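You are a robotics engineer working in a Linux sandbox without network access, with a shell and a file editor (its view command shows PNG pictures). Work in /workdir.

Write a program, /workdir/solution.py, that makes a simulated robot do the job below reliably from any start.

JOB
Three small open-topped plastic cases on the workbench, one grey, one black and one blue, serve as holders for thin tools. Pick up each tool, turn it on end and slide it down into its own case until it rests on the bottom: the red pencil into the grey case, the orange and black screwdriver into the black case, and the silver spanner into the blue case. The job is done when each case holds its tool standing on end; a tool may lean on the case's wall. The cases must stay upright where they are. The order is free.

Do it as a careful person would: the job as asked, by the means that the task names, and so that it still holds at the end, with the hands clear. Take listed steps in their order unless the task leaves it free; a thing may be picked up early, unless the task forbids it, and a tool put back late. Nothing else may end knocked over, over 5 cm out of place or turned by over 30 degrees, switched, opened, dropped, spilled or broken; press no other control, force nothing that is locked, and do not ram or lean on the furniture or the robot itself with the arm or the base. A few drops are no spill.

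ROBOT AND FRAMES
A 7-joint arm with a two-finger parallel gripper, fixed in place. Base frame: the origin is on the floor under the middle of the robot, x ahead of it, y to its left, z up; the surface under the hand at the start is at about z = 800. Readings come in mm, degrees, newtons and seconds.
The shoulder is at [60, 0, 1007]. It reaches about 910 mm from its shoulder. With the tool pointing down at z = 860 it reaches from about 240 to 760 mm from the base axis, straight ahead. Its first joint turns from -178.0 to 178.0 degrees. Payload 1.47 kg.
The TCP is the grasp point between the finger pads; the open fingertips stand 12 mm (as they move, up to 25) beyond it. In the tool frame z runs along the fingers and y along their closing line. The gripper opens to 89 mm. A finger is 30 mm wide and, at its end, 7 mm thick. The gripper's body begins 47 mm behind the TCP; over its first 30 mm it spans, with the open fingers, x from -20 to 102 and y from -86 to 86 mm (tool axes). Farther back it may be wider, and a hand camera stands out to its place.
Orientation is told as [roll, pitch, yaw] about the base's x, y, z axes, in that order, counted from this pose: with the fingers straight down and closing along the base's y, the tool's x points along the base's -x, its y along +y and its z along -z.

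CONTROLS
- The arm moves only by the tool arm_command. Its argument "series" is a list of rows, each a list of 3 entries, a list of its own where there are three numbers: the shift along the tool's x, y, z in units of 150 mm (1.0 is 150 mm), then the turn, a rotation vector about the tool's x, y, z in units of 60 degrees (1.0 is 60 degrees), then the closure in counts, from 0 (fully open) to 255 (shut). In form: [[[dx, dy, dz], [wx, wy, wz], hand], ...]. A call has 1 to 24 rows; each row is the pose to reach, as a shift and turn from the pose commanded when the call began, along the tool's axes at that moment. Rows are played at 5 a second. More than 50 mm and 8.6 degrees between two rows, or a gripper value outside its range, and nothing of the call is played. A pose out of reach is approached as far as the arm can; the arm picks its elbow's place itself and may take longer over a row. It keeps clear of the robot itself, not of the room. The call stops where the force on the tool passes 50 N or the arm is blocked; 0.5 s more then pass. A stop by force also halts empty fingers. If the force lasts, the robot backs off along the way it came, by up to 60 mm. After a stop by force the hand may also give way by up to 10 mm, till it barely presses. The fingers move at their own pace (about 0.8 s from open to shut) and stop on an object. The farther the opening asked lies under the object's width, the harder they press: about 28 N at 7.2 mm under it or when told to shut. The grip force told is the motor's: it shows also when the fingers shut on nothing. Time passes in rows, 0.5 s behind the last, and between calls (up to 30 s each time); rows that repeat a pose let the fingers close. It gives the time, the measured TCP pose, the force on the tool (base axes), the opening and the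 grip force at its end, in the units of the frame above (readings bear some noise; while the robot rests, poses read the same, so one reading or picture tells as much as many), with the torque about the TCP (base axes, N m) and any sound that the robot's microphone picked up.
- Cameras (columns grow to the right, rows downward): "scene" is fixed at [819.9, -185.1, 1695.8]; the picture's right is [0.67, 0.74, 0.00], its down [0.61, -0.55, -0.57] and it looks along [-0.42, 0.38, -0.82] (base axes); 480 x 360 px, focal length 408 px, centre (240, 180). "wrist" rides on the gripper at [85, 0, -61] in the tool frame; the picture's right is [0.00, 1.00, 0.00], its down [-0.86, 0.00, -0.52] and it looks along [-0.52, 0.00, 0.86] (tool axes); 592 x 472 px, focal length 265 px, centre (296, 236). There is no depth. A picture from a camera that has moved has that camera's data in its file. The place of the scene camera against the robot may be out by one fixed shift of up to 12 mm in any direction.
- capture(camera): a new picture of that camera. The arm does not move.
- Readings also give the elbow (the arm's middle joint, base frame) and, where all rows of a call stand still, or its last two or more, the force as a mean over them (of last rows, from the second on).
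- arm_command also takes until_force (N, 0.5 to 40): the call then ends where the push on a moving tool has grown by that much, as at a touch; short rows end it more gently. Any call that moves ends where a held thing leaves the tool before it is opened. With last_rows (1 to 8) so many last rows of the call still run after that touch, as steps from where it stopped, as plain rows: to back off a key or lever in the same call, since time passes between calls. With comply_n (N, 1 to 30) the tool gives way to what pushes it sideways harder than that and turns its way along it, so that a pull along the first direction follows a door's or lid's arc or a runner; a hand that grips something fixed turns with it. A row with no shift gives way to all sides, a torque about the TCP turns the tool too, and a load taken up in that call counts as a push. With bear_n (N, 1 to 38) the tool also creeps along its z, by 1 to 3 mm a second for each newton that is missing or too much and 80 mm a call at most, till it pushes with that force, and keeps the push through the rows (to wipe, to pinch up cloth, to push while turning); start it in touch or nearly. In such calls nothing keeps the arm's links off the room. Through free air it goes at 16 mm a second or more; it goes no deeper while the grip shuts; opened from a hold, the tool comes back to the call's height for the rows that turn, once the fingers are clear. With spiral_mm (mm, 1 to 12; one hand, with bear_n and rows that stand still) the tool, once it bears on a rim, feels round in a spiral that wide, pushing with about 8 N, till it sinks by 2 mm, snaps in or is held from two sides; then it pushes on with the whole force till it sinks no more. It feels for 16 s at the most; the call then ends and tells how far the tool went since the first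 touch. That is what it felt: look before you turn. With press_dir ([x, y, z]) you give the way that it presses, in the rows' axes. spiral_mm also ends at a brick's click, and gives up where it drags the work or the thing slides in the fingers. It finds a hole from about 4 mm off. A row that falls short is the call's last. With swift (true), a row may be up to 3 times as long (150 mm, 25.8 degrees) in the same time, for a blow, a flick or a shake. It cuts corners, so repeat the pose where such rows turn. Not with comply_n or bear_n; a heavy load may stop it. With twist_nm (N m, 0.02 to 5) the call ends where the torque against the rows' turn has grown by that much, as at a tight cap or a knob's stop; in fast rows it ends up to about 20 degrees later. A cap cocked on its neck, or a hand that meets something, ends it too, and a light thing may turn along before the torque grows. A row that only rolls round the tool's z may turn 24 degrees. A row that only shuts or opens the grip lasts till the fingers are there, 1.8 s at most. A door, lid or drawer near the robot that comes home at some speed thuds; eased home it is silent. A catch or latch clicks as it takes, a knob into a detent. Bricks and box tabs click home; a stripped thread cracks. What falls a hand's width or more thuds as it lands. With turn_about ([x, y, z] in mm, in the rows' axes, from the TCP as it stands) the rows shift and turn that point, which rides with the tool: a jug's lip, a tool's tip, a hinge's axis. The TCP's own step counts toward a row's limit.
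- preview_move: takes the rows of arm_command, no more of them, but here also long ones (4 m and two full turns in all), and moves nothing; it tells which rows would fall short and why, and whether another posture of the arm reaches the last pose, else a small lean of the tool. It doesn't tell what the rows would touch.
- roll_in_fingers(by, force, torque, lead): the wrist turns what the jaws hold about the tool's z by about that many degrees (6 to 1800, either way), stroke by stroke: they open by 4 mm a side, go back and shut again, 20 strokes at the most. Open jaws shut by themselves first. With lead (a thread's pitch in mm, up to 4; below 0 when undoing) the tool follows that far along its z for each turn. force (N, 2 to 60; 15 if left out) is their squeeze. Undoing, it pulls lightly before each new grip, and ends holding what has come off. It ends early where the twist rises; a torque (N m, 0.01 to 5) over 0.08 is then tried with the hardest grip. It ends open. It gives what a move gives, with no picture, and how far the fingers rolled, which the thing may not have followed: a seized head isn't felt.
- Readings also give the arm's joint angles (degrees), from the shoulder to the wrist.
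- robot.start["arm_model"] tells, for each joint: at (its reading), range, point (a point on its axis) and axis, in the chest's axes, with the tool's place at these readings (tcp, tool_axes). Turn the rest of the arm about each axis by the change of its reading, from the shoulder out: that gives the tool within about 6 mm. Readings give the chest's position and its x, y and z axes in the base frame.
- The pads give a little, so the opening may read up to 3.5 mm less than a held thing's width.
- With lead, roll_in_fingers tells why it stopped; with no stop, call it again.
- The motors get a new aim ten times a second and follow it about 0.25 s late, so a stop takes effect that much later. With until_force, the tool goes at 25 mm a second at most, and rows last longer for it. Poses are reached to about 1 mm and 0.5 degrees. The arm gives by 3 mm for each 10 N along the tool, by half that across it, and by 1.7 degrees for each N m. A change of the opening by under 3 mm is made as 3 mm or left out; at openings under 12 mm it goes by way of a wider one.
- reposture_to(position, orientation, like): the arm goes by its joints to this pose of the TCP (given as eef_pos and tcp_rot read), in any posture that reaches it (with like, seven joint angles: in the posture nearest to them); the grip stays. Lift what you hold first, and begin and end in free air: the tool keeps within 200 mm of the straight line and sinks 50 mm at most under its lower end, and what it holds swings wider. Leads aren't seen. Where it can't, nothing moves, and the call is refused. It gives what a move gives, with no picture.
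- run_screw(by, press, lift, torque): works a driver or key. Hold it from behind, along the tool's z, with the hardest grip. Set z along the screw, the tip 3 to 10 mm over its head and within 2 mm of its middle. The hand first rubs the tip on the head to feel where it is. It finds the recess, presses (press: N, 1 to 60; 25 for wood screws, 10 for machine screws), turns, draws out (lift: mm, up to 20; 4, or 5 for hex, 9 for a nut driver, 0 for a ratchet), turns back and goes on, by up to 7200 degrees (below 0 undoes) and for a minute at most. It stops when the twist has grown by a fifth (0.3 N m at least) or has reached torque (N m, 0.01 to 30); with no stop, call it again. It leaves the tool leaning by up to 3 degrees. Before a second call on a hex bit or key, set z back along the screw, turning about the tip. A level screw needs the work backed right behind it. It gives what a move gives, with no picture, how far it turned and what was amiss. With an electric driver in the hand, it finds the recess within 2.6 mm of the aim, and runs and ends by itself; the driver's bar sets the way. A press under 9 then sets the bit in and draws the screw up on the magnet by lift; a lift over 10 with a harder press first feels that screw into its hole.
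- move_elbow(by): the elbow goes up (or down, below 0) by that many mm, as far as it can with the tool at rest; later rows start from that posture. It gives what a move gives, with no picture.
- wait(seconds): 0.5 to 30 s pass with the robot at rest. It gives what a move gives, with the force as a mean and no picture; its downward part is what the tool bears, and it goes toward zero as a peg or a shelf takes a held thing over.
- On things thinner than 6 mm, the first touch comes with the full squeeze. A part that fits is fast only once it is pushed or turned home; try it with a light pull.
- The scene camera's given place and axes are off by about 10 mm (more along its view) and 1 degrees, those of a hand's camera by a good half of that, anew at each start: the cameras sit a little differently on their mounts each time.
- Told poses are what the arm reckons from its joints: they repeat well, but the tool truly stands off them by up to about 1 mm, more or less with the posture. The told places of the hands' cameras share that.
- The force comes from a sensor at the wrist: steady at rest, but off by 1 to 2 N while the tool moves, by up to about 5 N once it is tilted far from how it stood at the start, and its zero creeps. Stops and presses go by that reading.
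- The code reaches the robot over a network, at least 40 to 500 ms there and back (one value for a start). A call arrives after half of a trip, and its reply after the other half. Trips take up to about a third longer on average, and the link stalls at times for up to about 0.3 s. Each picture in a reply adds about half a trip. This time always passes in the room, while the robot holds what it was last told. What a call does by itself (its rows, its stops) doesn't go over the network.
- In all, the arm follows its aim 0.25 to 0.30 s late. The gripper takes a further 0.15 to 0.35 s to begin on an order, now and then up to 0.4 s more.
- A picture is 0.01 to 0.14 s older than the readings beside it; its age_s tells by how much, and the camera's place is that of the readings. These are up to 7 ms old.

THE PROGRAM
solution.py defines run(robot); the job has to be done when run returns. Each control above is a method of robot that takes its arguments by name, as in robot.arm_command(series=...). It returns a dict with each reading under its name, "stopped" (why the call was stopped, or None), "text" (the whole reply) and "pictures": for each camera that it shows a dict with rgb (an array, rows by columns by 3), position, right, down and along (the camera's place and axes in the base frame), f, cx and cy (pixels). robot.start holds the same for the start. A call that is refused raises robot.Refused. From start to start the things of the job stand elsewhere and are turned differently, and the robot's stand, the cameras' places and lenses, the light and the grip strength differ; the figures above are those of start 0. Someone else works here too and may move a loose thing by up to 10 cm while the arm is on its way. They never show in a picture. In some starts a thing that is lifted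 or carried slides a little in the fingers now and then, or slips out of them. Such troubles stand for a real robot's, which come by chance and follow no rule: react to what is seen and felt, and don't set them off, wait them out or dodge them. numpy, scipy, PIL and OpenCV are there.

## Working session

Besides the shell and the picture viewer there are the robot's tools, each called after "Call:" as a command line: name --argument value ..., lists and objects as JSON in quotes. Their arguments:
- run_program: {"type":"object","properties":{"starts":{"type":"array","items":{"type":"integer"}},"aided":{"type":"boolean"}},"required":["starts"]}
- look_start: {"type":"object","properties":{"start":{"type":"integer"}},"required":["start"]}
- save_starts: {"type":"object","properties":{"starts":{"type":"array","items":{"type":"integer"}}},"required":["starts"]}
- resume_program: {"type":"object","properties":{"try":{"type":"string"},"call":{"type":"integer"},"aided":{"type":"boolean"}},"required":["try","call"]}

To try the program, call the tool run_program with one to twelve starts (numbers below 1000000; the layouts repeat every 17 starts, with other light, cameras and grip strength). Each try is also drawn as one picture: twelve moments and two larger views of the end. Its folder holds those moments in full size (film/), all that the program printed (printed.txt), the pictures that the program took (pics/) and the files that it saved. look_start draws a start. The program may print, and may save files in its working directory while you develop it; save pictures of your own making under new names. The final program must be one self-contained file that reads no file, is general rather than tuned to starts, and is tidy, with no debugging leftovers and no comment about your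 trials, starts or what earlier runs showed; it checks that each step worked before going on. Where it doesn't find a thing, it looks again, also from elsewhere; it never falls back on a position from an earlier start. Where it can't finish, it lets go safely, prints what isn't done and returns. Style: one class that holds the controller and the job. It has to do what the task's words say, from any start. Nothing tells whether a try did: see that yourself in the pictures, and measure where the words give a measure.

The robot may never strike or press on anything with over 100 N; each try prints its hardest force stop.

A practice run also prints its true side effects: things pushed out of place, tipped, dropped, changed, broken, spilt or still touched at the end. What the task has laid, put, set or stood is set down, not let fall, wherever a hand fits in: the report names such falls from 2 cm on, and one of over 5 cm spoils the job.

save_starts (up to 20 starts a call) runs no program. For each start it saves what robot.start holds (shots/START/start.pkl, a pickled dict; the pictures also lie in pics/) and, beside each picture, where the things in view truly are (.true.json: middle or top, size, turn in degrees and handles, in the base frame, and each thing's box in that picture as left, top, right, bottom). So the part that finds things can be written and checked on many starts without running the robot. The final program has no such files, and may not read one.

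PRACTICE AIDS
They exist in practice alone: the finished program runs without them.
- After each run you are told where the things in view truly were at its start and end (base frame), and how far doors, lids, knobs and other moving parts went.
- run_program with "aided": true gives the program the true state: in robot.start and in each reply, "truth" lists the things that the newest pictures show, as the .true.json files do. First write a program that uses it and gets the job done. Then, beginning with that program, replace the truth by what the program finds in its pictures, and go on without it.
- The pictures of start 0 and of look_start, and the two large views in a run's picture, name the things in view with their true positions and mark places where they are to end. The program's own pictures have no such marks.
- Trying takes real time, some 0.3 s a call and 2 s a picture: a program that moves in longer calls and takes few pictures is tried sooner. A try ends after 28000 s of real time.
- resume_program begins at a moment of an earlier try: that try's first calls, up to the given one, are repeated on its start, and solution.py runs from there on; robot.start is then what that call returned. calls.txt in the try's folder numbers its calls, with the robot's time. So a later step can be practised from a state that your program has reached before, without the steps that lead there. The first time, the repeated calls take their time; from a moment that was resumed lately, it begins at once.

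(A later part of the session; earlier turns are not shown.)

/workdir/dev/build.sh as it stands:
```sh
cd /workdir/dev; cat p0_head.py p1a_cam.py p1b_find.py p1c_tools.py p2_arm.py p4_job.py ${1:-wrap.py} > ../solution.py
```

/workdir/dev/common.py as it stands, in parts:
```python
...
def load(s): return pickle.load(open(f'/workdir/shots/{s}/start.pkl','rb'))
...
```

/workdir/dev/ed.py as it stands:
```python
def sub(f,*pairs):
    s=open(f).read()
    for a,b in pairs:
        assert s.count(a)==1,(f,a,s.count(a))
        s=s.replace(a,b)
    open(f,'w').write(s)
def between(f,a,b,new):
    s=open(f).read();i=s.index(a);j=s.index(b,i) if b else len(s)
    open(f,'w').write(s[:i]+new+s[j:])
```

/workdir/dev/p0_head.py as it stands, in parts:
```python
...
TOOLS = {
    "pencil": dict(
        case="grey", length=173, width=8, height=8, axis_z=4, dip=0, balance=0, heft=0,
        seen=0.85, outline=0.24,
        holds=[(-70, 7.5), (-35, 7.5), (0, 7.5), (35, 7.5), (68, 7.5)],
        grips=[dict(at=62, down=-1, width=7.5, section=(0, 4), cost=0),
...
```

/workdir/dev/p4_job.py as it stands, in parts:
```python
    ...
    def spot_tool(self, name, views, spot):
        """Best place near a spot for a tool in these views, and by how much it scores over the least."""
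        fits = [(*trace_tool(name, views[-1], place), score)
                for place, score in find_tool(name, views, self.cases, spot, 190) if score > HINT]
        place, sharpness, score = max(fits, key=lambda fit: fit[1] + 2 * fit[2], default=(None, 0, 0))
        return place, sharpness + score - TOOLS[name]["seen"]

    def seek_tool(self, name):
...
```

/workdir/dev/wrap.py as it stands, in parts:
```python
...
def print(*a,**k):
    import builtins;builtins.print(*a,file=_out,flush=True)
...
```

View /workdir/view/a.png

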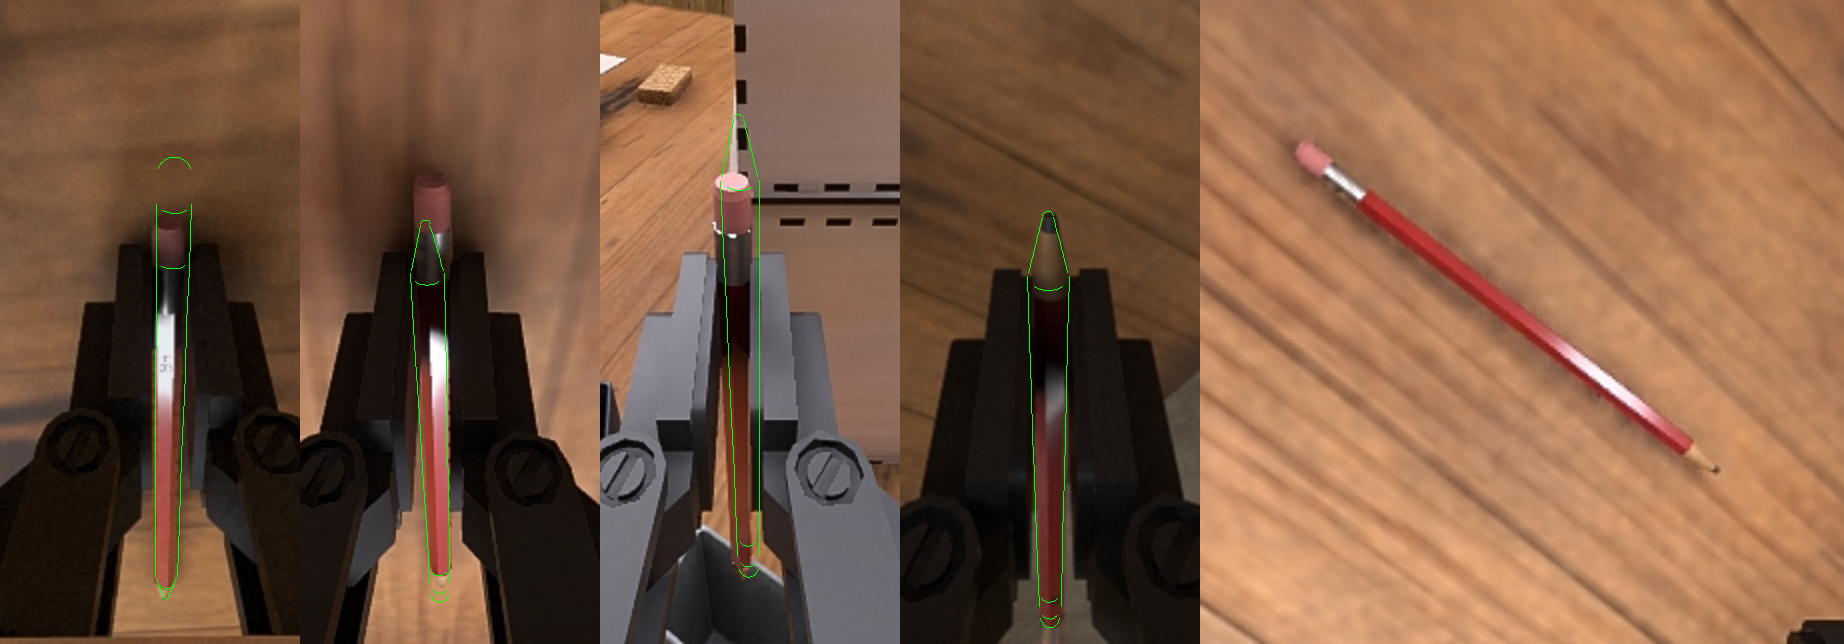

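```bash
cd /workdir/dev; cat > h10.py <<'E'
import pickle,numpy as np,collections
C=sum((pickle.load(open('cand%d.pkl'%i,'rb')) for i in (0,1)),[])
G=collections.defaultdict(list)
for c in C: G[c['name'],c['i']].append(c)
for n in ('pencil','screwdriver','spanner'):
    for k in (1,2,4,6,10):
        m=[]
        for (nn,i),g in G.items():
            t=[c for c in g if c['cls']=='true'];o=[c for c in g if c['cls']!='true']
            if nn==n and t and o and t[0]['off']<70: m.append((max(c['o']+k*c['s'] for c in t)-max(c['o']+k*c['s'] for c in o))/np.hypot(1,k))
        print(n,k,len(m),np.sort(m)[:6].round(3))
E
python h10.py
```

```text
pencil 1 55 [-0.036 -0.026  0.029  0.038  0.039  0.054]
pencil 2 55 [-0.013  0.006  0.049  0.053  0.057  0.062]
pencil 4 55 [0.004 0.028 0.059 0.061 0.064 0.066]
pencil 6 55 [0.01  0.035 0.058 0.062 0.063 0.063]
pencil 10 55 [0.015 0.041 0.051 0.054 0.058 0.063]
screwdriver 1 86 [0.282 0.291 0.295 0.3   0.3   0.304]
screwdriver 2 86 [0.149 0.151 0.168 0.17  0.175 0.176]
screwdriver 4 86 [0.043 0.048 0.065 0.066 0.068 0.069]
screwdriver 6 86 [0.003 0.011 0.023 0.025 0.026 0.026]
screwdriver 10 86 [-0.03  -0.02  -0.013 -0.011 -0.008 -0.007]
spanner 1 44 [0.308 0.352 0.368 0.369 0.382 0.382]
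spanner 2 44 [0.22  0.26  0.269 0.272 0.275 0.282]
spanner 4 44 [0.147 0.181 0.185 0.186 0.189 0.19 ]
spanner 6 44 [0.118 0.149 0.15  0.15  0.153 0.157]
spanner 10 44 [0.094 0.115 0.12  0.124 0.126 0.128]
```

```bash
cd /workdir/dev; python - <<'E'
from ed import *
sub('p4_job.py',('''        place, sharpness, score = max(fits, key=lambda fit: fit[1] + 2 * fit[2], default=(None, 0, 0))
        return place, sharpness + score - TOOLS[name]["seen"]
''','''        least = TOOLS[name]["seen"]
        place, sharpness, score = max(fits, key=lambda fit: (fit[1] + fit[2] > least, fit[1] + 4 * fit[2]),
                                      default=(None, 0, 0))
        return place, sharpness + score - least
'''))
E
sh build.sh; mkdir -p old/v4; cp p*.py wrap.py old/v4/
```

```text
(no output)
```

Call:
run_program --starts '[149,150,151,152,153,154,155,156,157,158,159,160]' --aided true

```text
start 149: the program ran to its end; ended at 230 s after 120 calls; force stops 0; side effects: none; picture: runs/015_start149/film.png
truly, at the start (base frame, mm): pencil middle [210.0, 620.0, 804.0], turned -15.0 degrees; rivet case middle [634.0, 338.0, 865.0], turned -27.0 degrees; cross screwdriver middle [411.0, 414.0, 815.0], turned -25.0 degrees; drill bit case middle [421.0, 751.0, 853.0], turned -166.0 degrees; spanner middle [482.0, 272.0, 804.0], turned -121.0 degrees; driver bit case middle [474.0, 539.0, 855.0], turned -29.0 degrees
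truly, at the end (base frame, mm): pencil middle [656.0, 357.0, 890.0], turned 14.0 degrees; rivet case middle [634.0, 338.0, 865.0], turned -27.0 degrees; cross screwdriver middle [434.0, 775.0, 905.0], turned 55.0 degrees; drill bit case middle [421.0, 751.0, 853.0], turned -166.0 degrees; spanner middle [497.0, 552.0, 889.0], turned -157.0 degrees; driver bit case middle [474.0, 539.0, 855.0], turned -29.0 degrees; feeder jar middle [846.0, 521.0, 886.0], turned -135.0 degrees

start 150: the program ran to its end; ended at 434 s after 232 calls; force stops 1, the hardest at 50 N; side effects: none; picture: runs/015_start150/film.png
truly, at the start (base frame, mm): pencil middle [269.0, 624.0, 804.0], turned 128.0 degrees; rivet case middle [725.0, 417.0, 865.0], turned 156.0 degrees; cross screwdriver middle [276.0, 498.0, 815.0], turned -52.0 degrees; drill bit case middle [418.0, 572.0, 853.0], turned -124.0 degrees; spanner middle [487.0, 349.0, 804.0], turned 165.0 degrees; driver bit case middle [708.0, 541.0, 855.0], turned -128.0 degrees
truly, at the end (base frame, mm): rivet case middle [725.0, 417.0, 865.0], turned 156.0 degrees; cross screwdriver middle [441.0, 577.0, 905.0], turned 12.0 degrees; drill bit case middle [414.0, 575.0, 853.0], turned -124.0 degrees; spanner middle [736.0, 534.0, 890.0], turned -173.0 degrees; driver bit case middle [708.0, 541.0, 855.0], turned -128.0 degrees

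start 151: the program ran to its end; ended at 264 s after 142 calls; force stops 0; side effects: none; picture: runs/015_start151/film.png
truly, at the start (base frame, mm): pencil middle [278.0, 622.0, 804.0], turned 22.0 degrees; rivet case middle [713.0, 354.0, 865.0], turned 96.0 degrees; cross screwdriver middle [390.0, 413.0, 815.0], turned -148.0 degrees; drill bit case middle [409.0, 726.0, 853.0], turned 89.0 degrees; spanner middle [577.0, 357.0, 804.0], turned 123.0 degrees; driver bit case middle [528.0, 629.0, 855.0], turned 178.0 degrees
truly, at the end (base frame, mm): pencil middle [740.0, 370.0, 890.0], turned -122.0 degrees; rivet case middle [714.0, 355.0, 865.0], turned 96.0 degrees; cross screwdriver middle [386.0, 736.0, 906.0], turned 160.0 degrees; drill bit case middle [409.0, 725.0, 853.0], turned 89.0 degrees; spanner middle [537.0, 658.0, 889.0], turned 34.0 degrees; driver bit case middle [528.0, 629.0, 855.0], turned 178.0 degrees; feeder jar middle [881.0, 556.0, 886.0], turned -135.0 degrees; feeder jar lid middle [881.0, 556.0, 807.0], turned -135.0 degrees

start 152: the program ran to its end; ended at 308 s after 147 calls; force stops 0; side effects: none; picture: runs/015_start152/film.png
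truly, at the start (base frame, mm): pencil middle [397.0, -175.0, 804.0], turned -176.0 degrees; rivet case middle [525.0, -512.0, 865.0], turned 175.0 degrees; cross screwdriver middle [352.0, -388.0, 815.0], turned -175.0 degrees; drill bit case middle [718.0, -147.0, 853.0], turned -169.0 degrees; spanner middle [372.0, -523.0, 804.0], turned -137.0 degrees; driver bit case middle [560.0, -278.0, 855.0], turned 96.0 degrees
truly, at the end (base frame, mm): pencil middle [534.0, -541.0, 889.0], turned 132.0 degrees; rivet case middle [525.0, -514.0, 865.0], turned 176.0 degrees; cross screwdriver middle [740.0, -163.0, 906.0], turned -30.0 degrees; drill bit case middle [718.0, -147.0, 853.0], turned -169.0 degrees; spanner middle [576.0, -292.0, 891.0], turned 141.0 degrees; driver bit case middle [560.0, -278.0, 855.0], turned 96.0 degrees; feeder jar middle [816.0, -680.0, 886.0], turned 180.0 degrees

start 153: the program ran to its end; ended at 776 s after 532 calls; force stops 0; side effects: fix tipped; fix was pushed out of place; picture: runs/015_start153/film.png
truly, at the start (base frame, mm): pencil middle [508.0, 484.0, 804.0], turned 166.0 degrees; rivet case middle [660.0, -52.0, 865.0], turned -81.0 degrees; cross screwdriver middle [332.0, 336.0, 815.0], turned -38.0 degrees; drill bit case middle [484.0, 170.0, 853.0], turned -84.0 degrees; spanner middle [543.0, -61.0, 804.0], turned 77.0 degrees; driver bit case middle [614.0, 360.0, 855.0], turned -73.0 degrees
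truly, at the end (base frame, mm): pencil middle [508.0, 484.0, 804.0], turned 166.0 degrees; rivet case middle [648.0, 29.0, 822.0], turned 94.0 degrees; cross screwdriver middle [506.0, 154.0, 905.0], turned -35.0 degrees; drill bit case middle [485.0, 170.0, 853.0], turned -84.0 degrees; spanner middle [643.0, 359.0, 890.0], turned -19.0 degrees; driver bit case middle [614.0, 360.0, 855.0], turned -73.0 degrees; feeder jar middle [766.0, -30.0, 886.0], turned 180.0 degrees; feeder jar middle [867.0, 22.0, 886.0], turned 180.0 degrees; feeder jar lid middle [766.0, -30.0, 807.0], turned 180.0 degrees; feeder jar lid middle [867.0, 22.0, 807.0], turned 180.0 degrees; lower nuc lid middle [1003.0, 276.0, 1056.0], turned -155.0 degrees; extension cord middle [834.0, -394.0, 1145.0]; upper nuc box middle [1003.0, 276.0, 1188.0], turned -155.0 degrees; hive frame middle [1018.0, 242.0, 1194.0], turned -155.0 degrees; hive frame middle [1004.0, 276.0, 1194.0], turned -155.0 degrees

start 154: the program ran to its end; ended at 301 s after 147 calls; force stops 0; side effects: none; picture: runs/015_start154/film.png
truly, at the start (base frame, mm): pencil middle [221.0, 506.0, 804.0], turned -90.0 degrees; rivet case middle [713.0, 418.0, 865.0], turned -155.0 degrees; cross screwdriver middle [503.0, 472.0, 815.0], turned 24.0 degrees; drill bit case middle [356.0, 605.0, 853.0], turned 37.0 degrees; spanner middle [590.0, 287.0, 804.0], turned 102.0 degrees; driver bit case middle [549.0, 663.0, 855.0], turned -129.0 degrees
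truly, at the end (base frame, mm): pencil middle [735.0, 399.0, 890.0], turned -17.0 degrees; rivet case middle [713.0, 418.0, 865.0], turned -155.0 degrees; cross screwdriver middle [380.0, 594.0, 906.0], turned -29.0 degrees; drill bit case middle [356.0, 605.0, 853.0], turned 37.0 degrees; spanner middle [536.0, 688.0, 890.0], turned 96.0 degrees; driver bit case middle [549.0, 663.0, 855.0], turned -130.0 degrees; feeder jar middle [846.0, 521.0, 886.0], turned -135.0 degrees; feeder jar lid middle [846.0, 521.0, 807.0], turned -135.0 degrees; feeder jar middle [880.0, 629.0, 886.0], turned -135.0 degrees; feeder jar lid middle [880.0, 629.0, 807.0], turned -135.0 degrees

start 155: the program ran to its end; ended at 352 s after 187 calls; force stops 0; side effects: none; picture: runs/015_start155/film.png
truly, at the start (base frame, mm): pencil middle [160.0, 552.0, 804.0], turned -10.0 degrees; rivet case middle [601.0, 455.0, 865.0], turned -153.0 degrees; cross screwdriver middle [247.0, 389.0, 815.0], turned -127.0 degrees; drill bit case middle [321.0, 696.0, 853.0], turned 93.0 degrees; spanner middle [469.0, 284.0, 804.0], turned 118.0 degrees; driver bit case middle [363.0, 530.0, 855.0], turned 133.0 degrees
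truly, at the end (base frame, mm): pencil middle [598.0, 487.0, 890.0], turned -105.0 degrees; rivet case middle [601.0, 457.0, 865.0], turned -151.0 degrees; cross screwdriver middle [340.0, 714.0, 906.0], turned 41.0 degrees; drill bit case middle [321.0, 696.0, 853.0], turned 93.0 degrees; spanner middle [392.0, 555.0, 889.0], turned 85.0 degrees; driver bit case middle [380.0, 530.0, 855.0], turned 123.0 degrees; feeder jar middle [775.0, 450.0, 886.0], turned -135.0 degrees; feeder jar middle [810.0, 558.0, 886.0], turned -135.0 degrees; feeder jar lid middle [775.0, 450.0, 807.0], turned -135.0 degrees; feeder jar lid middle [810.0, 558.0, 807.0], turned -135.0 degrees

start 156: the program ran to its end; ended at 321 s after 151 calls; force stops 0; side effects: none; picture: runs/015_start156/film.png
truly, at the start (base frame, mm): pencil middle [493.0, 101.0, 804.0], turned -103.0 degrees; rivet case middle [618.0, -333.0, 865.0], turned -26.0 degrees; cross screwdriver middle [379.0, 94.0, 815.0], turned -108.0 degrees; drill bit case middle [618.0, 110.0, 853.0], turned 68.0 degrees; spanner middle [338.0, -407.0, 804.0], turned -32.0 degrees; driver bit case middle [509.0, -135.0, 855.0], turned -71.0 degrees
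truly, at the end (base frame, mm): pencil middle [640.0, -314.0, 889.0], turned 18.0 degrees; rivet case middle [618.0, -333.0, 865.0], turned -27.0 degrees; cross screwdriver middle [644.0, 118.0, 906.0], turned 21.0 degrees; drill bit case middle [618.0, 110.0, 853.0], turned 68.0 degrees; spanner middle [535.0, -141.0, 889.0], turned 164.0 degrees; driver bit case middle [509.0, -135.0, 855.0], turned -71.0 degrees; feeder jar middle [716.0, -380.0, 886.0], turned 180.0 degrees; feeder jar middle [817.0, -328.0, 886.0], turned 180.0 degrees; feeder jar lid middle [716.0, -380.0, 807.0], turned 180.0 degrees; feeder jar lid middle [817.0, -328.0, 807.0], turned 180.0 degrees; lower nuc lid middle [953.0, -74.0, 1056.0], turned -155.0 degrees; upper nuc box middle [953.0, -74.0, 1188.0], turned -155.0 degrees

start 157: the program ran to its end; ended at 223 s after 120 calls; force stops 0; side effects: none; picture: runs/015_start157/film.png
truly, at the start (base frame, mm): pencil middle [293.0, 530.0, 804.0], turned 48.0 degrees; rivet case middle [573.0, 573.0, 865.0], turned -141.0 degrees; cross screwdriver middle [539.0, 267.0, 815.0], turned 50.0 degrees; drill bit case middle [494.0, 697.0, 853.0], turned 170.0 degrees; spanner middle [556.0, 404.0, 804.0], turned -115.0 degrees; driver bit case middle [680.0, 381.0, 855.0], turned -46.0 degrees
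truly, at the end (base frame, mm): pencil middle [599.0, 558.0, 889.0], turned -179.0 degrees; rivet case middle [573.0, 573.0, 865.0], turned -141.0 degrees; cross screwdriver middle [514.0, 714.0, 905.0], turned 37.0 degrees; drill bit case middle [493.0, 697.0, 853.0], turned 171.0 degrees; spanner middle [706.0, 389.0, 890.0], turned 13.0 degrees; driver bit case middle [680.0, 381.0, 855.0], turned -45.0 degrees; feeder jar middle [846.0, 520.0, 886.0], turned -135.0 degrees; feeder jar middle [880.0, 629.0, 886.0], turned -135.0 degrees; feeder jar lid middle [846.0, 520.0, 807.0], turned -135.0 degrees

start 158: the program ran to its end; ended at 293 s after 155 calls; force stops 0; side effects: none; picture: runs/015_start158/film.png
truly, at the start (base frame, mm): pencil middle [130.0, 648.0, 804.0], turned 22.0 degrees; rivet case middle [568.0, 388.0, 865.0], turned 158.0 degrees; cross screwdriver middle [287.0, 460.0, 815.0], turned -166.0 degrees; drill bit case middle [300.0, 815.0, 853.0], turned -25.0 degrees; spanner middle [425.0, 326.0, 804.0], turned 15.0 degrees; driver bit case middle [598.0, 625.0, 855.0], turned 75.0 degrees
truly, at the end (base frame, mm): pencil middle [588.0, 407.0, 889.0], turned 38.0 degrees; rivet case middle [568.0, 388.0, 865.0], turned 158.0 degrees; cross screwdriver middle [292.0, 840.0, 906.0], turned 103.0 degrees; drill bit case middle [300.0, 815.0, 853.0], turned -25.0 degrees; spanner middle [626.0, 629.0, 889.0], turned -144.0 degrees; driver bit case middle [598.0, 625.0, 855.0], turned 75.0 degrees; feeder jar middle [775.0, 591.0, 886.0], turned -135.0 degrees

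start 159: the program ran to its end; ended at 655 s after 325 calls; force stops 0; side effects: pencil on the floor; picture: runs/015_start159/film.png
truly, at the start (base frame, mm): pencil middle [81.0, 512.0, 804.0], turned -98.0 degrees; rivet case middle [639.0, 426.0, 865.0], turned 11.0 degrees; cross screwdriver middle [288.0, 390.0, 815.0], turned -171.0 degrees; drill bit case middle [229.0, 658.0, 853.0], turned 154.0 degrees; spanner middle [527.0, 169.0, 804.0], turned 177.0 degrees; driver bit case middle [398.0, 504.0, 855.0], turned -161.0 degrees
truly, at the end (base frame, mm): rivet case middle [639.0, 426.0, 865.0], turned 11.0 degrees; cross screwdriver middle [224.0, 688.0, 903.0], turned 94.0 degrees; drill bit case middle [229.0, 658.0, 853.0], turned 155.0 degrees; spanner middle [400.0, 488.0, 890.0], turned 63.0 degrees; driver bit case middle [400.0, 458.0, 855.0], turned -162.0 degrees; hand brush middle [177.0, 855.0, 839.0], turned -141.0 degrees; glue bottle middle [-85.0, 693.0, 887.0], turned -105.0 degrees; paint brush middle [28.0, 891.0, 808.0], turned -132.0 degrees; rubber mallet middle [-42.0, 1018.0, 829.0], turned -127.0 degrees

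start 160: the program ran to its end; ended at 273 s after 145 calls; force stops 0; side effects: none; picture: runs/015_start160/film.png
truly, at the start (base frame, mm): pencil middle [409.0, 212.0, 804.0], turned 165.0 degrees; rivet case middle [647.0, -316.0, 865.0], turned -121.0 degrees; cross screwdriver middle [512.0, 31.0, 815.0], turned -88.0 degrees; drill bit case middle [692.0, -35.0, 853.0], turned -42.0 degrees; spanner middle [427.0, -323.0, 804.0], turned 42.0 degrees; driver bit case middle [592.0, 183.0, 855.0], turned 97.0 degrees
truly, at the end (base frame, mm): pencil middle [675.0, -321.0, 889.0], turned 21.0 degrees; rivet case middle [647.0, -316.0, 865.0], turned -121.0 degrees; cross screwdriver middle [720.0, -31.0, 906.0], turned 9.0 degrees; drill bit case middle [692.0, -35.0, 853.0], turned -42.0 degrees; spanner middle [614.0, 199.0, 890.0], turned 50.0 degrees; driver bit case middle [592.0, 183.0, 855.0], turned 97.0 degrees; feeder jar middle [816.0, -280.0, 886.0], turned 180.0 degrees; feeder jar lid middle [816.0, -280.0, 807.0], turned 180.0 degrees; feeder jar middle [917.0, -228.0, 886.0], turned 180.0 degrees; sandpaper middle [645.0, -593.0, 801.0], its own corners [[724.0, -568.0, 800.0], [632.0, -511.0, 800.0], [566.0, -618.0, 800.0], [658.0, -674.0, 800.0]], 100% lying open
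```

```bash
cd /workdir/dev; python summ2.py 015 | cut -c1-175 | awk '/^==/{n=0} {n++; if(n<22) print}'
```

```text
== 015_start149 time 229.5 calls 120 scre:1665/78 span:552/78 penc:201/83 feet ['7.1', '1.3', '3.5'] grips ['penc62', 'scre30', 'span-46']
    2 face_the_cases find_case grey err [ 0.1 -5.9 -0.3] 0.72
    2 face_the_cases find_case black err [ 0.7 -10.1 -0.1] 0.78
    2 face_the_cases find_case blue err [ 0.6 -8.6 -0.4] 0.82
    107 see_seat trace_held pencil 62 seat [ 0.7 21.6 -0.2] 0.54 err [ 0.3 0.6 -0.2] tilt 91 w 7.1
== 015_start150 time 433.6 calls 232 span:506/79 penc:301/79 scre:1847/79 feet ['0.0', '4.0', '9.9'] grips ['penc-62', 'penc62', 'scre30', 'span-46']
    2 face_the_cases find_case grey err [ 31.5 -17.3 2.8] 0.73
    2 face_the_cases find_case black err [ 21.2 -13.2 0.5] 0.87
    2 face_the_cases find_case blue err [ 29.5 -14.3 2.1] 0.76
    ! 30 arm_command 57.0 ['rise', 'stow', 'attempt'] ['stopped in row 5: the held thing left the tool; the commanded pose is now the measured one']
   Setback with the spanner: it slipped out of the fingers.
   Setback with the spanner: the fingers missed it.
    100 pick trace_tool pencil err [-0.3 -0.8 0.8] 0.43
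    107 see_seat trace_held pencil -62 seat [12.2 21.6 -2. ] 0.62 err [12.8 0.3 -1.7] tilt 1 w 7.7
    ! 108 arm_command 200.0 ['rise', 'stow', 'attempt'] ['stopped in row 7: the held thing left the tool; the commanded pose is now the measured one']
   Setback with the pencil: it slipped out of the fingers.
    ! 128 arm_command 238.9 ['rise', 'stow', 'attempt'] ['stopped in row 7: the held thing left the tool; the commanded pose is now the measured one']
   Setback with the pencil: it slipped out of the fingers.
    PICK 136 pencil {at: -62, down: 1, tilt: 8, skew: 0} 18.2
    ! 140 reposture_to 265.3 ['follow', '<genexpr>', 'travel'] ['stops so far: 1, the hardest at 50 N', 'stopped: the force on the tool passed its limit at 50 N (the reading
    ! 192 reposture_to 363.1 ['follow', '<genexpr>', 'travel'] ['stops so far: 1, the hardest at 50 N', 'stopped: the held thing left the tool; the commanded pose is now the
   Setback with the screwdriver: it slipped out of the fingers.
== 015_start151 time 263.7 calls 142 scre:2021/85 span:466/82 penc:124/83 feet ['5.6', '5.8', '6.6'] grips ['penc-62', 'scre30', 'span40']
    2 face_the_cases find_case grey err [ 30. -35.6 0.4] 0.67
    2 face_the_cases find_case black err [ 13.1 -16.6 -0.2] 0.85
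    2 face_the_cases find_case blue err [ 17.8 -20.6 0.4] 0.82
   Setback with the spanner: the fingers missed it.
== 015_start152 time 307.0 calls 147 scre:1874/79 span:375/83 penc:164/82 feet ['7.0', '2.6', '8.5'] grips ['penc-62', 'scre30', 'span-46']
    2 face_the_cases find_case grey err [ -9.5 -36.7 0.6] 0.70
    2 face_the_cases find_case black err [ -2.3 -22.3 1.3] 0.84
    2 face_the_cases find_case blue err [ -6.3 -25.7 -0.4] 0.80
    ! 68 arm_command 142.6 ['rise', 'stow', 'attempt'] ['stopped in row 5: the held thing left the tool; the commanded pose is now the measured one']
   Setback with the spanner: it slipped out of the fingers.
== 015_start153 time 776.0 calls 532 scre:1716/77 span:626/77 feet ['7.8', '5.9'] grips ['scre30', 'span-46', 'span40']
    2 face_the_cases find_case grey err [ 6.5 -22.7 -2. ] 0.68
    2 face_the_cases find_case black err [ 7.4 -25.3 -0.4] 0.84
    2 face_the_cases find_case blue err [ 8.1 -31.6 -0.4] 0.83
    ! 74 reposture_to 135.8 ['follow', '<genexpr>', 'travel'] ['stopped: the held thing left the tool; the commanded pose is now the measured one']
   Setback with the spanner: it slipped out of the fingers.
    84 <lambda> find_tool spanner err [165.7 353.9 35.4] 0.66
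    103 <lambda> find_tool spanner err [ 1.2 -1.8 -2.2] 0.64
    PICK 105 spanner {at: 40, down: -1, tilt: -15, skew: 0} 32.8
    139 seek_case find_case grey err [-12.1 -14.7 88.6] 0.37
    141 seek_case find_case grey err [ -7.1 -13.3 89.5] 0.35
    142 <lambda> find_case grey err [-8.4 1.9 -3.4] 0.40
    153 <lambda> find_case grey err [-424.6 -14.8 -4.5] 0.44
    161 <lambda> find_case grey err [137.1 -69. 89. ] 0.46
    164 seek_case find_case grey err [160.7 -48.7 84.6] 0.39
    167 seek_case find_case grey err [119.1 -68.2 -6.7] 0.43
   Setback with the pencil: the grey case was not found.
    172 seek_case find_case grey err [-11.5 -10.2 88.9] 0.37
    174 seek_case find_case grey err [-25.9 -49.9 88.8] 0.38
    175 <lambda> find_case grey err [-8.4 2.3 -3. ] 0.41
    185 <lambda> find_case grey err [-425.4 -16.5 -9.6] 0.41
== 015_start154 time 300.4 calls 147 scre:1859/87 span:361/78 penc:227/82 feet ['6.7', '4.0', '6.3'] grips ['penc62', 'scre30', 'span40']
    2 face_the_cases find_case grey err [42.7 2.7 2.4] 0.68
    2 face_the_cases find_case black err [27.2 0.7 1.8] 0.86
    2 face_the_cases find_case blue err [29.8 4.5 1.6] 0.80
    ! 106 arm_command 214.5 ['rise', 'stow', 'attempt'] ['stopped in row 5: the held thing left the tool; the commanded pose is now the measured one']
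   Setback with the pencil: it slipped out of the fingers.
== 015_start155 time 351.5 calls 187 scre:1771/79 span:590/80 penc:224/83 feet ['6.1', '4.8', '7.0'] grips ['penc-62', 'scre30', 'span-46', 'span40']
    2 face_the_cases find_case grey err [ 382.2 -163.9 -84.7] 0.45
    2 face_the_cases find_case black err [-0.8 22.7 0.5] 0.92
    2 face_the_cases find_case blue err [-1.7 17. 0.7] 0.82
    ! 66 arm_command 125.9 ['rise', 'stow', 'attempt'] ['stopped in row 7: the held thing left the tool; the commanded pose is now the measured one']
   Setback with the spanner: it slipped out of the fingers.
    92 see_seat trace_held spanner 40 seat [ 9.7 22. 3.3] 0.61 err [ 1.4 0.1 -1.4] tilt 93 w 16.1
    94 see_seat trace_held spanner 40 seat [ 8.1 21.9 3.4] 0.64 err [ 0.8 0. -1.6] tilt 90 w 16.1
    114 <lambda> find_tool spanner err [ 391.7 -309.7 -126.6] 0.58
    131 <lambda> find_tool spanner err [-321.3 507. -44.2] 0.63
    143 <lambda> find_tool spanner err [-406.9 -104.1 52.4] 0.51
== 015_start156 time 320.0 calls 150 scre:1916/80 span:434/80 penc:339/81 feet ['5.1', '2.5', '7.6'] grips ['penc62', 'scre30', 'span-46']
    2 face_the_cases find_case grey err [ 128.1 -401.7 48.5] 0.43
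    15 survey find_tool spanner err [-0.7 -0.4 0.4] 0.66
    ! refused reposture_to it found no way there; nothing moved [ 9.9 -68.6 -21.6 140.1 70.6 91.5 -83.1]
    ! 105 arm_command 225.7 ['rise', 'stow', 'attempt'] ['stopped in row 7: the held thing left the tool; the commanded pose is now the measured one']
   Setback with the pencil: it slipped out of the fingers.
    127 see_seat trace_held pencil 62 seat [ 1.6 21.1 -3.4] 0.65 err [ 2. 0.2 -5.1] tilt 0 w 7.3
== 015_start157 time 223.0 calls 120 scre:1970/77 span:374/79 penc:166/83 feet ['7.2', '7.3', '8.0'] grips ['penc-62', 'scre30', 'span40']
    2 face_the_cases find_case grey err [-7.9 25.5 0.9] 0.68
    2 face_the_cases find_case black err [-11.1 25.5 -0.2] 0.86
    2 face_the_cases find_case blue err [-6.8 26.1 0.4] 0.85
    69 see_seat trace_held spanner 40 seat [ 3.2 25.9 19.1] 0.72 err [ 1.4 0.8 -2.3] tilt 93 w 17.9
    71 see_seat trace_held spanner 40 seat [ 3.9 26.2 19.1] 0.76 err [ 1.7 0.9 -2.3] tilt 89 w 17.9
== 015_start158 time 292.4 calls 155 scre:1692/82 span:735/77 penc:266/83 feet ['-8.3', '5.9', '1.2', '1.9'] grips ['penc62', 'scre30', 'span-46']
    2 face_the_cases find_case grey err [28.4 -5.5 1.5] 0.68
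    2 face_the_cases find_case black err [11. -4. 1.3] 0.86
    2 face_the_cases find_case blue err [21.6 -0.8 1.9] 0.79
    21 pick trace_tool screwdriver err [-64.7 -24.5 5. ] 0.20
   Setback with the screwdriver: it is no longer where it lay.
    42 see_seat trace_held screwdriver 30 seat [-23.8 10.4 10.9] 0.76 err [-21.6 0.5 10.1] tilt 1 w 6.0
    47 see_seat trace_held screwdriver 30 seat [-26.1 10.4 10.8] 0.90 err [-23.7 -0.3 10.4] tilt 80 w 6.0
    62 see_seat trace_held screwdriver 30 seat [ 2.9 9.5 10.5] 0.90 err [19.8 0.4 -8.8] tilt 101 w 6.0
    64 see_seat trace_held screwdriver 30 seat [-15.8 15.9 10.6] 0.88 err [1. 0.1 0.4] tilt 93 w 6.0
    66 see_seat trace_held screwdriver 30 seat [-16.3 16.2 10.4] 1.04 err [ 1.2 -0.3 1.3] tilt 93 w 6.0
== 015_start159 time 654.8 calls 325 scre:1732/96 span:993/79 feet ['4.4', '5.9'] grips ['scre30', 'span40']
    2 face_the_cases find_case grey err [-15.5 -32.2 0.3] 0.70
    2 face_the_cases find_case black err [ -6.4 -35.5 0.7] 0.80
    2 face_the_cases find_case blue err [-10.2 -34.6 0.9] 0.82
    ! 31 reposture_to 65.1 ['follow', '<genexpr>', 'travel'] ['stopped: the held thing left the tool; the commanded pose is now the measured one']
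   Setback with the screwdriver: it slipped out of the fingers.
    93 see_seat trace_held spanner 40 seat [ 8.2 21.1 6.5] 0.64 err [ 1.3 2.1 -4.1] tilt 96 w 16.4
    95 see_seat trace_held spanner 40 seat [11.9 21.7 5.8] 0.71 err [ 0.6 1.6 -2.9] tilt 88 w 15.2
    114 <lambda> find_tool spanner err [ 248.3 -332.2 69.6] 0.59
    128 <lambda> find_tool spanner err [ 36.9 -624.5 52.8] 0.59
    145 <lambda> find_tool spanner err [-53.6 191.8 162. ] 0.49
    161 <lambda> find_tool pencil err [1040.5 -53.8 -80. ] 0.18
    172 <lambda> find_tool pencil err [553.9 187. 167.4] 0.43
    183 <lambda> find_tool pencil err [536.3 179.7 -12.4] 0.48
    191 seek_tool spot_tool pencil err [564.7 222.8 171.2] 0.18
    PICK 191 pencil {at: 68, down: 1, tilt: 30, skew: 25} 20.1
    197 pick trace_tool pencil err [568.8 216.5 176.7] 0.15
   Setback with the pencil: it is no longer where it lay.
    212 <lambda> find_tool pencil err [1379.6 -233.9 -76.6] 0.26
    223 <lambda> find_tool pencil err [553.2 186.3 166.6] 0.42
    235 <lambda> find_tool pencil err [544.6 186.6 167.6] 0.48
== 015_start160 time 272.8 calls 145 scre:1561/80 span:353/79 penc:332/88 feet ['6.6', '4.9', '3.2'] grips ['penc62', 'scre30', 'span40']
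    2 face_the_cases find_case grey err [-21.5 24.3 1. ] 0.68
    2 face_the_cases find_case black err [-22.1 13.5 -0.5] 0.81
    2 face_the_cases find_case blue err [-15.3 4.1 -0. ] 0.79
    51 stands_in_case find_case black err [-1.9 1.5 4.8] 0.60
    73 see_seat trace_held spanner 40 seat [ 1.3 19.5 1. ] 0.48 err [ 0.8 0.7 -2.3] tilt 90 w 17.9
   Setback with the pencil: the fingers missed it.
```

```bash
cd /workdir; ls; ls dev; wc -l dev/p*.py; ls runs | tail -15
```

```text
dev
pics
runs
shots
solution.py
start0
view
__pycache__
a1.py
a2.py
a3.py
a4.py
a5.py
b1.py
b2.py
b3.py
b4.py
b5.py
b6.py
b7.py
b8.py
b9.py
bench_T.pkl
build.sh
c1.py
c2.py
cal.pkl
calls.py
cand0.pkl
cand1.pkl
chg.pkl
chg2.pkl
common.py
d1.py
d10.py
d11.py
d12.py
d13.py
d14.py
d2.py
d3.py
d4.py
d5.py
d6.py
d7.py
d8.py
d9.py
e1.py
e2.py
e3.py
e4.py
e5.py
e6.py
e7.py
e8.py
e9.py
ed.py
explib.py
f1.py
f2.py
f3.py
f4.py
f5.py
f6.py
f7.py
g1.py
g2.py
g3.py
g4.py
g5.py
g6.py
g7.py
h0.py
h1.py
h10.py
h2.py
h3.py
h4.py
h5.py
h6.py
h7.py
h8.py
h9.py
held_B.pkl
m_shift.py
old
p0_head.py
p1a_cam.py
p1b_find.py
p1c_tools.py
p2_arm.py
p3_stub.py
p4_aided.py
p4_job.py
plan_test.py
replay.py
summ1.py
summ2.py
tile.py
views.pkl
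vis.py
wrap.py
x.py
  176 dev/p0_head.py
  107 dev/p1a_cam.py
  146 dev/p1b_find.py
  236 dev/p1c_tools.py
  438 dev/p2_arm.py
    6 dev/p3_stub.py
   86 dev/p4_aided.py
  351 dev/p4_job.py
   24 dev/plan_test.py
 1570 total
014_start146
014_start147
014_start148
015_start149
015_start150
015_start151
015_start152
015_start153
015_start154
015_start155
015_start156
015_start157
015_start158
015_start159
015_start160
```

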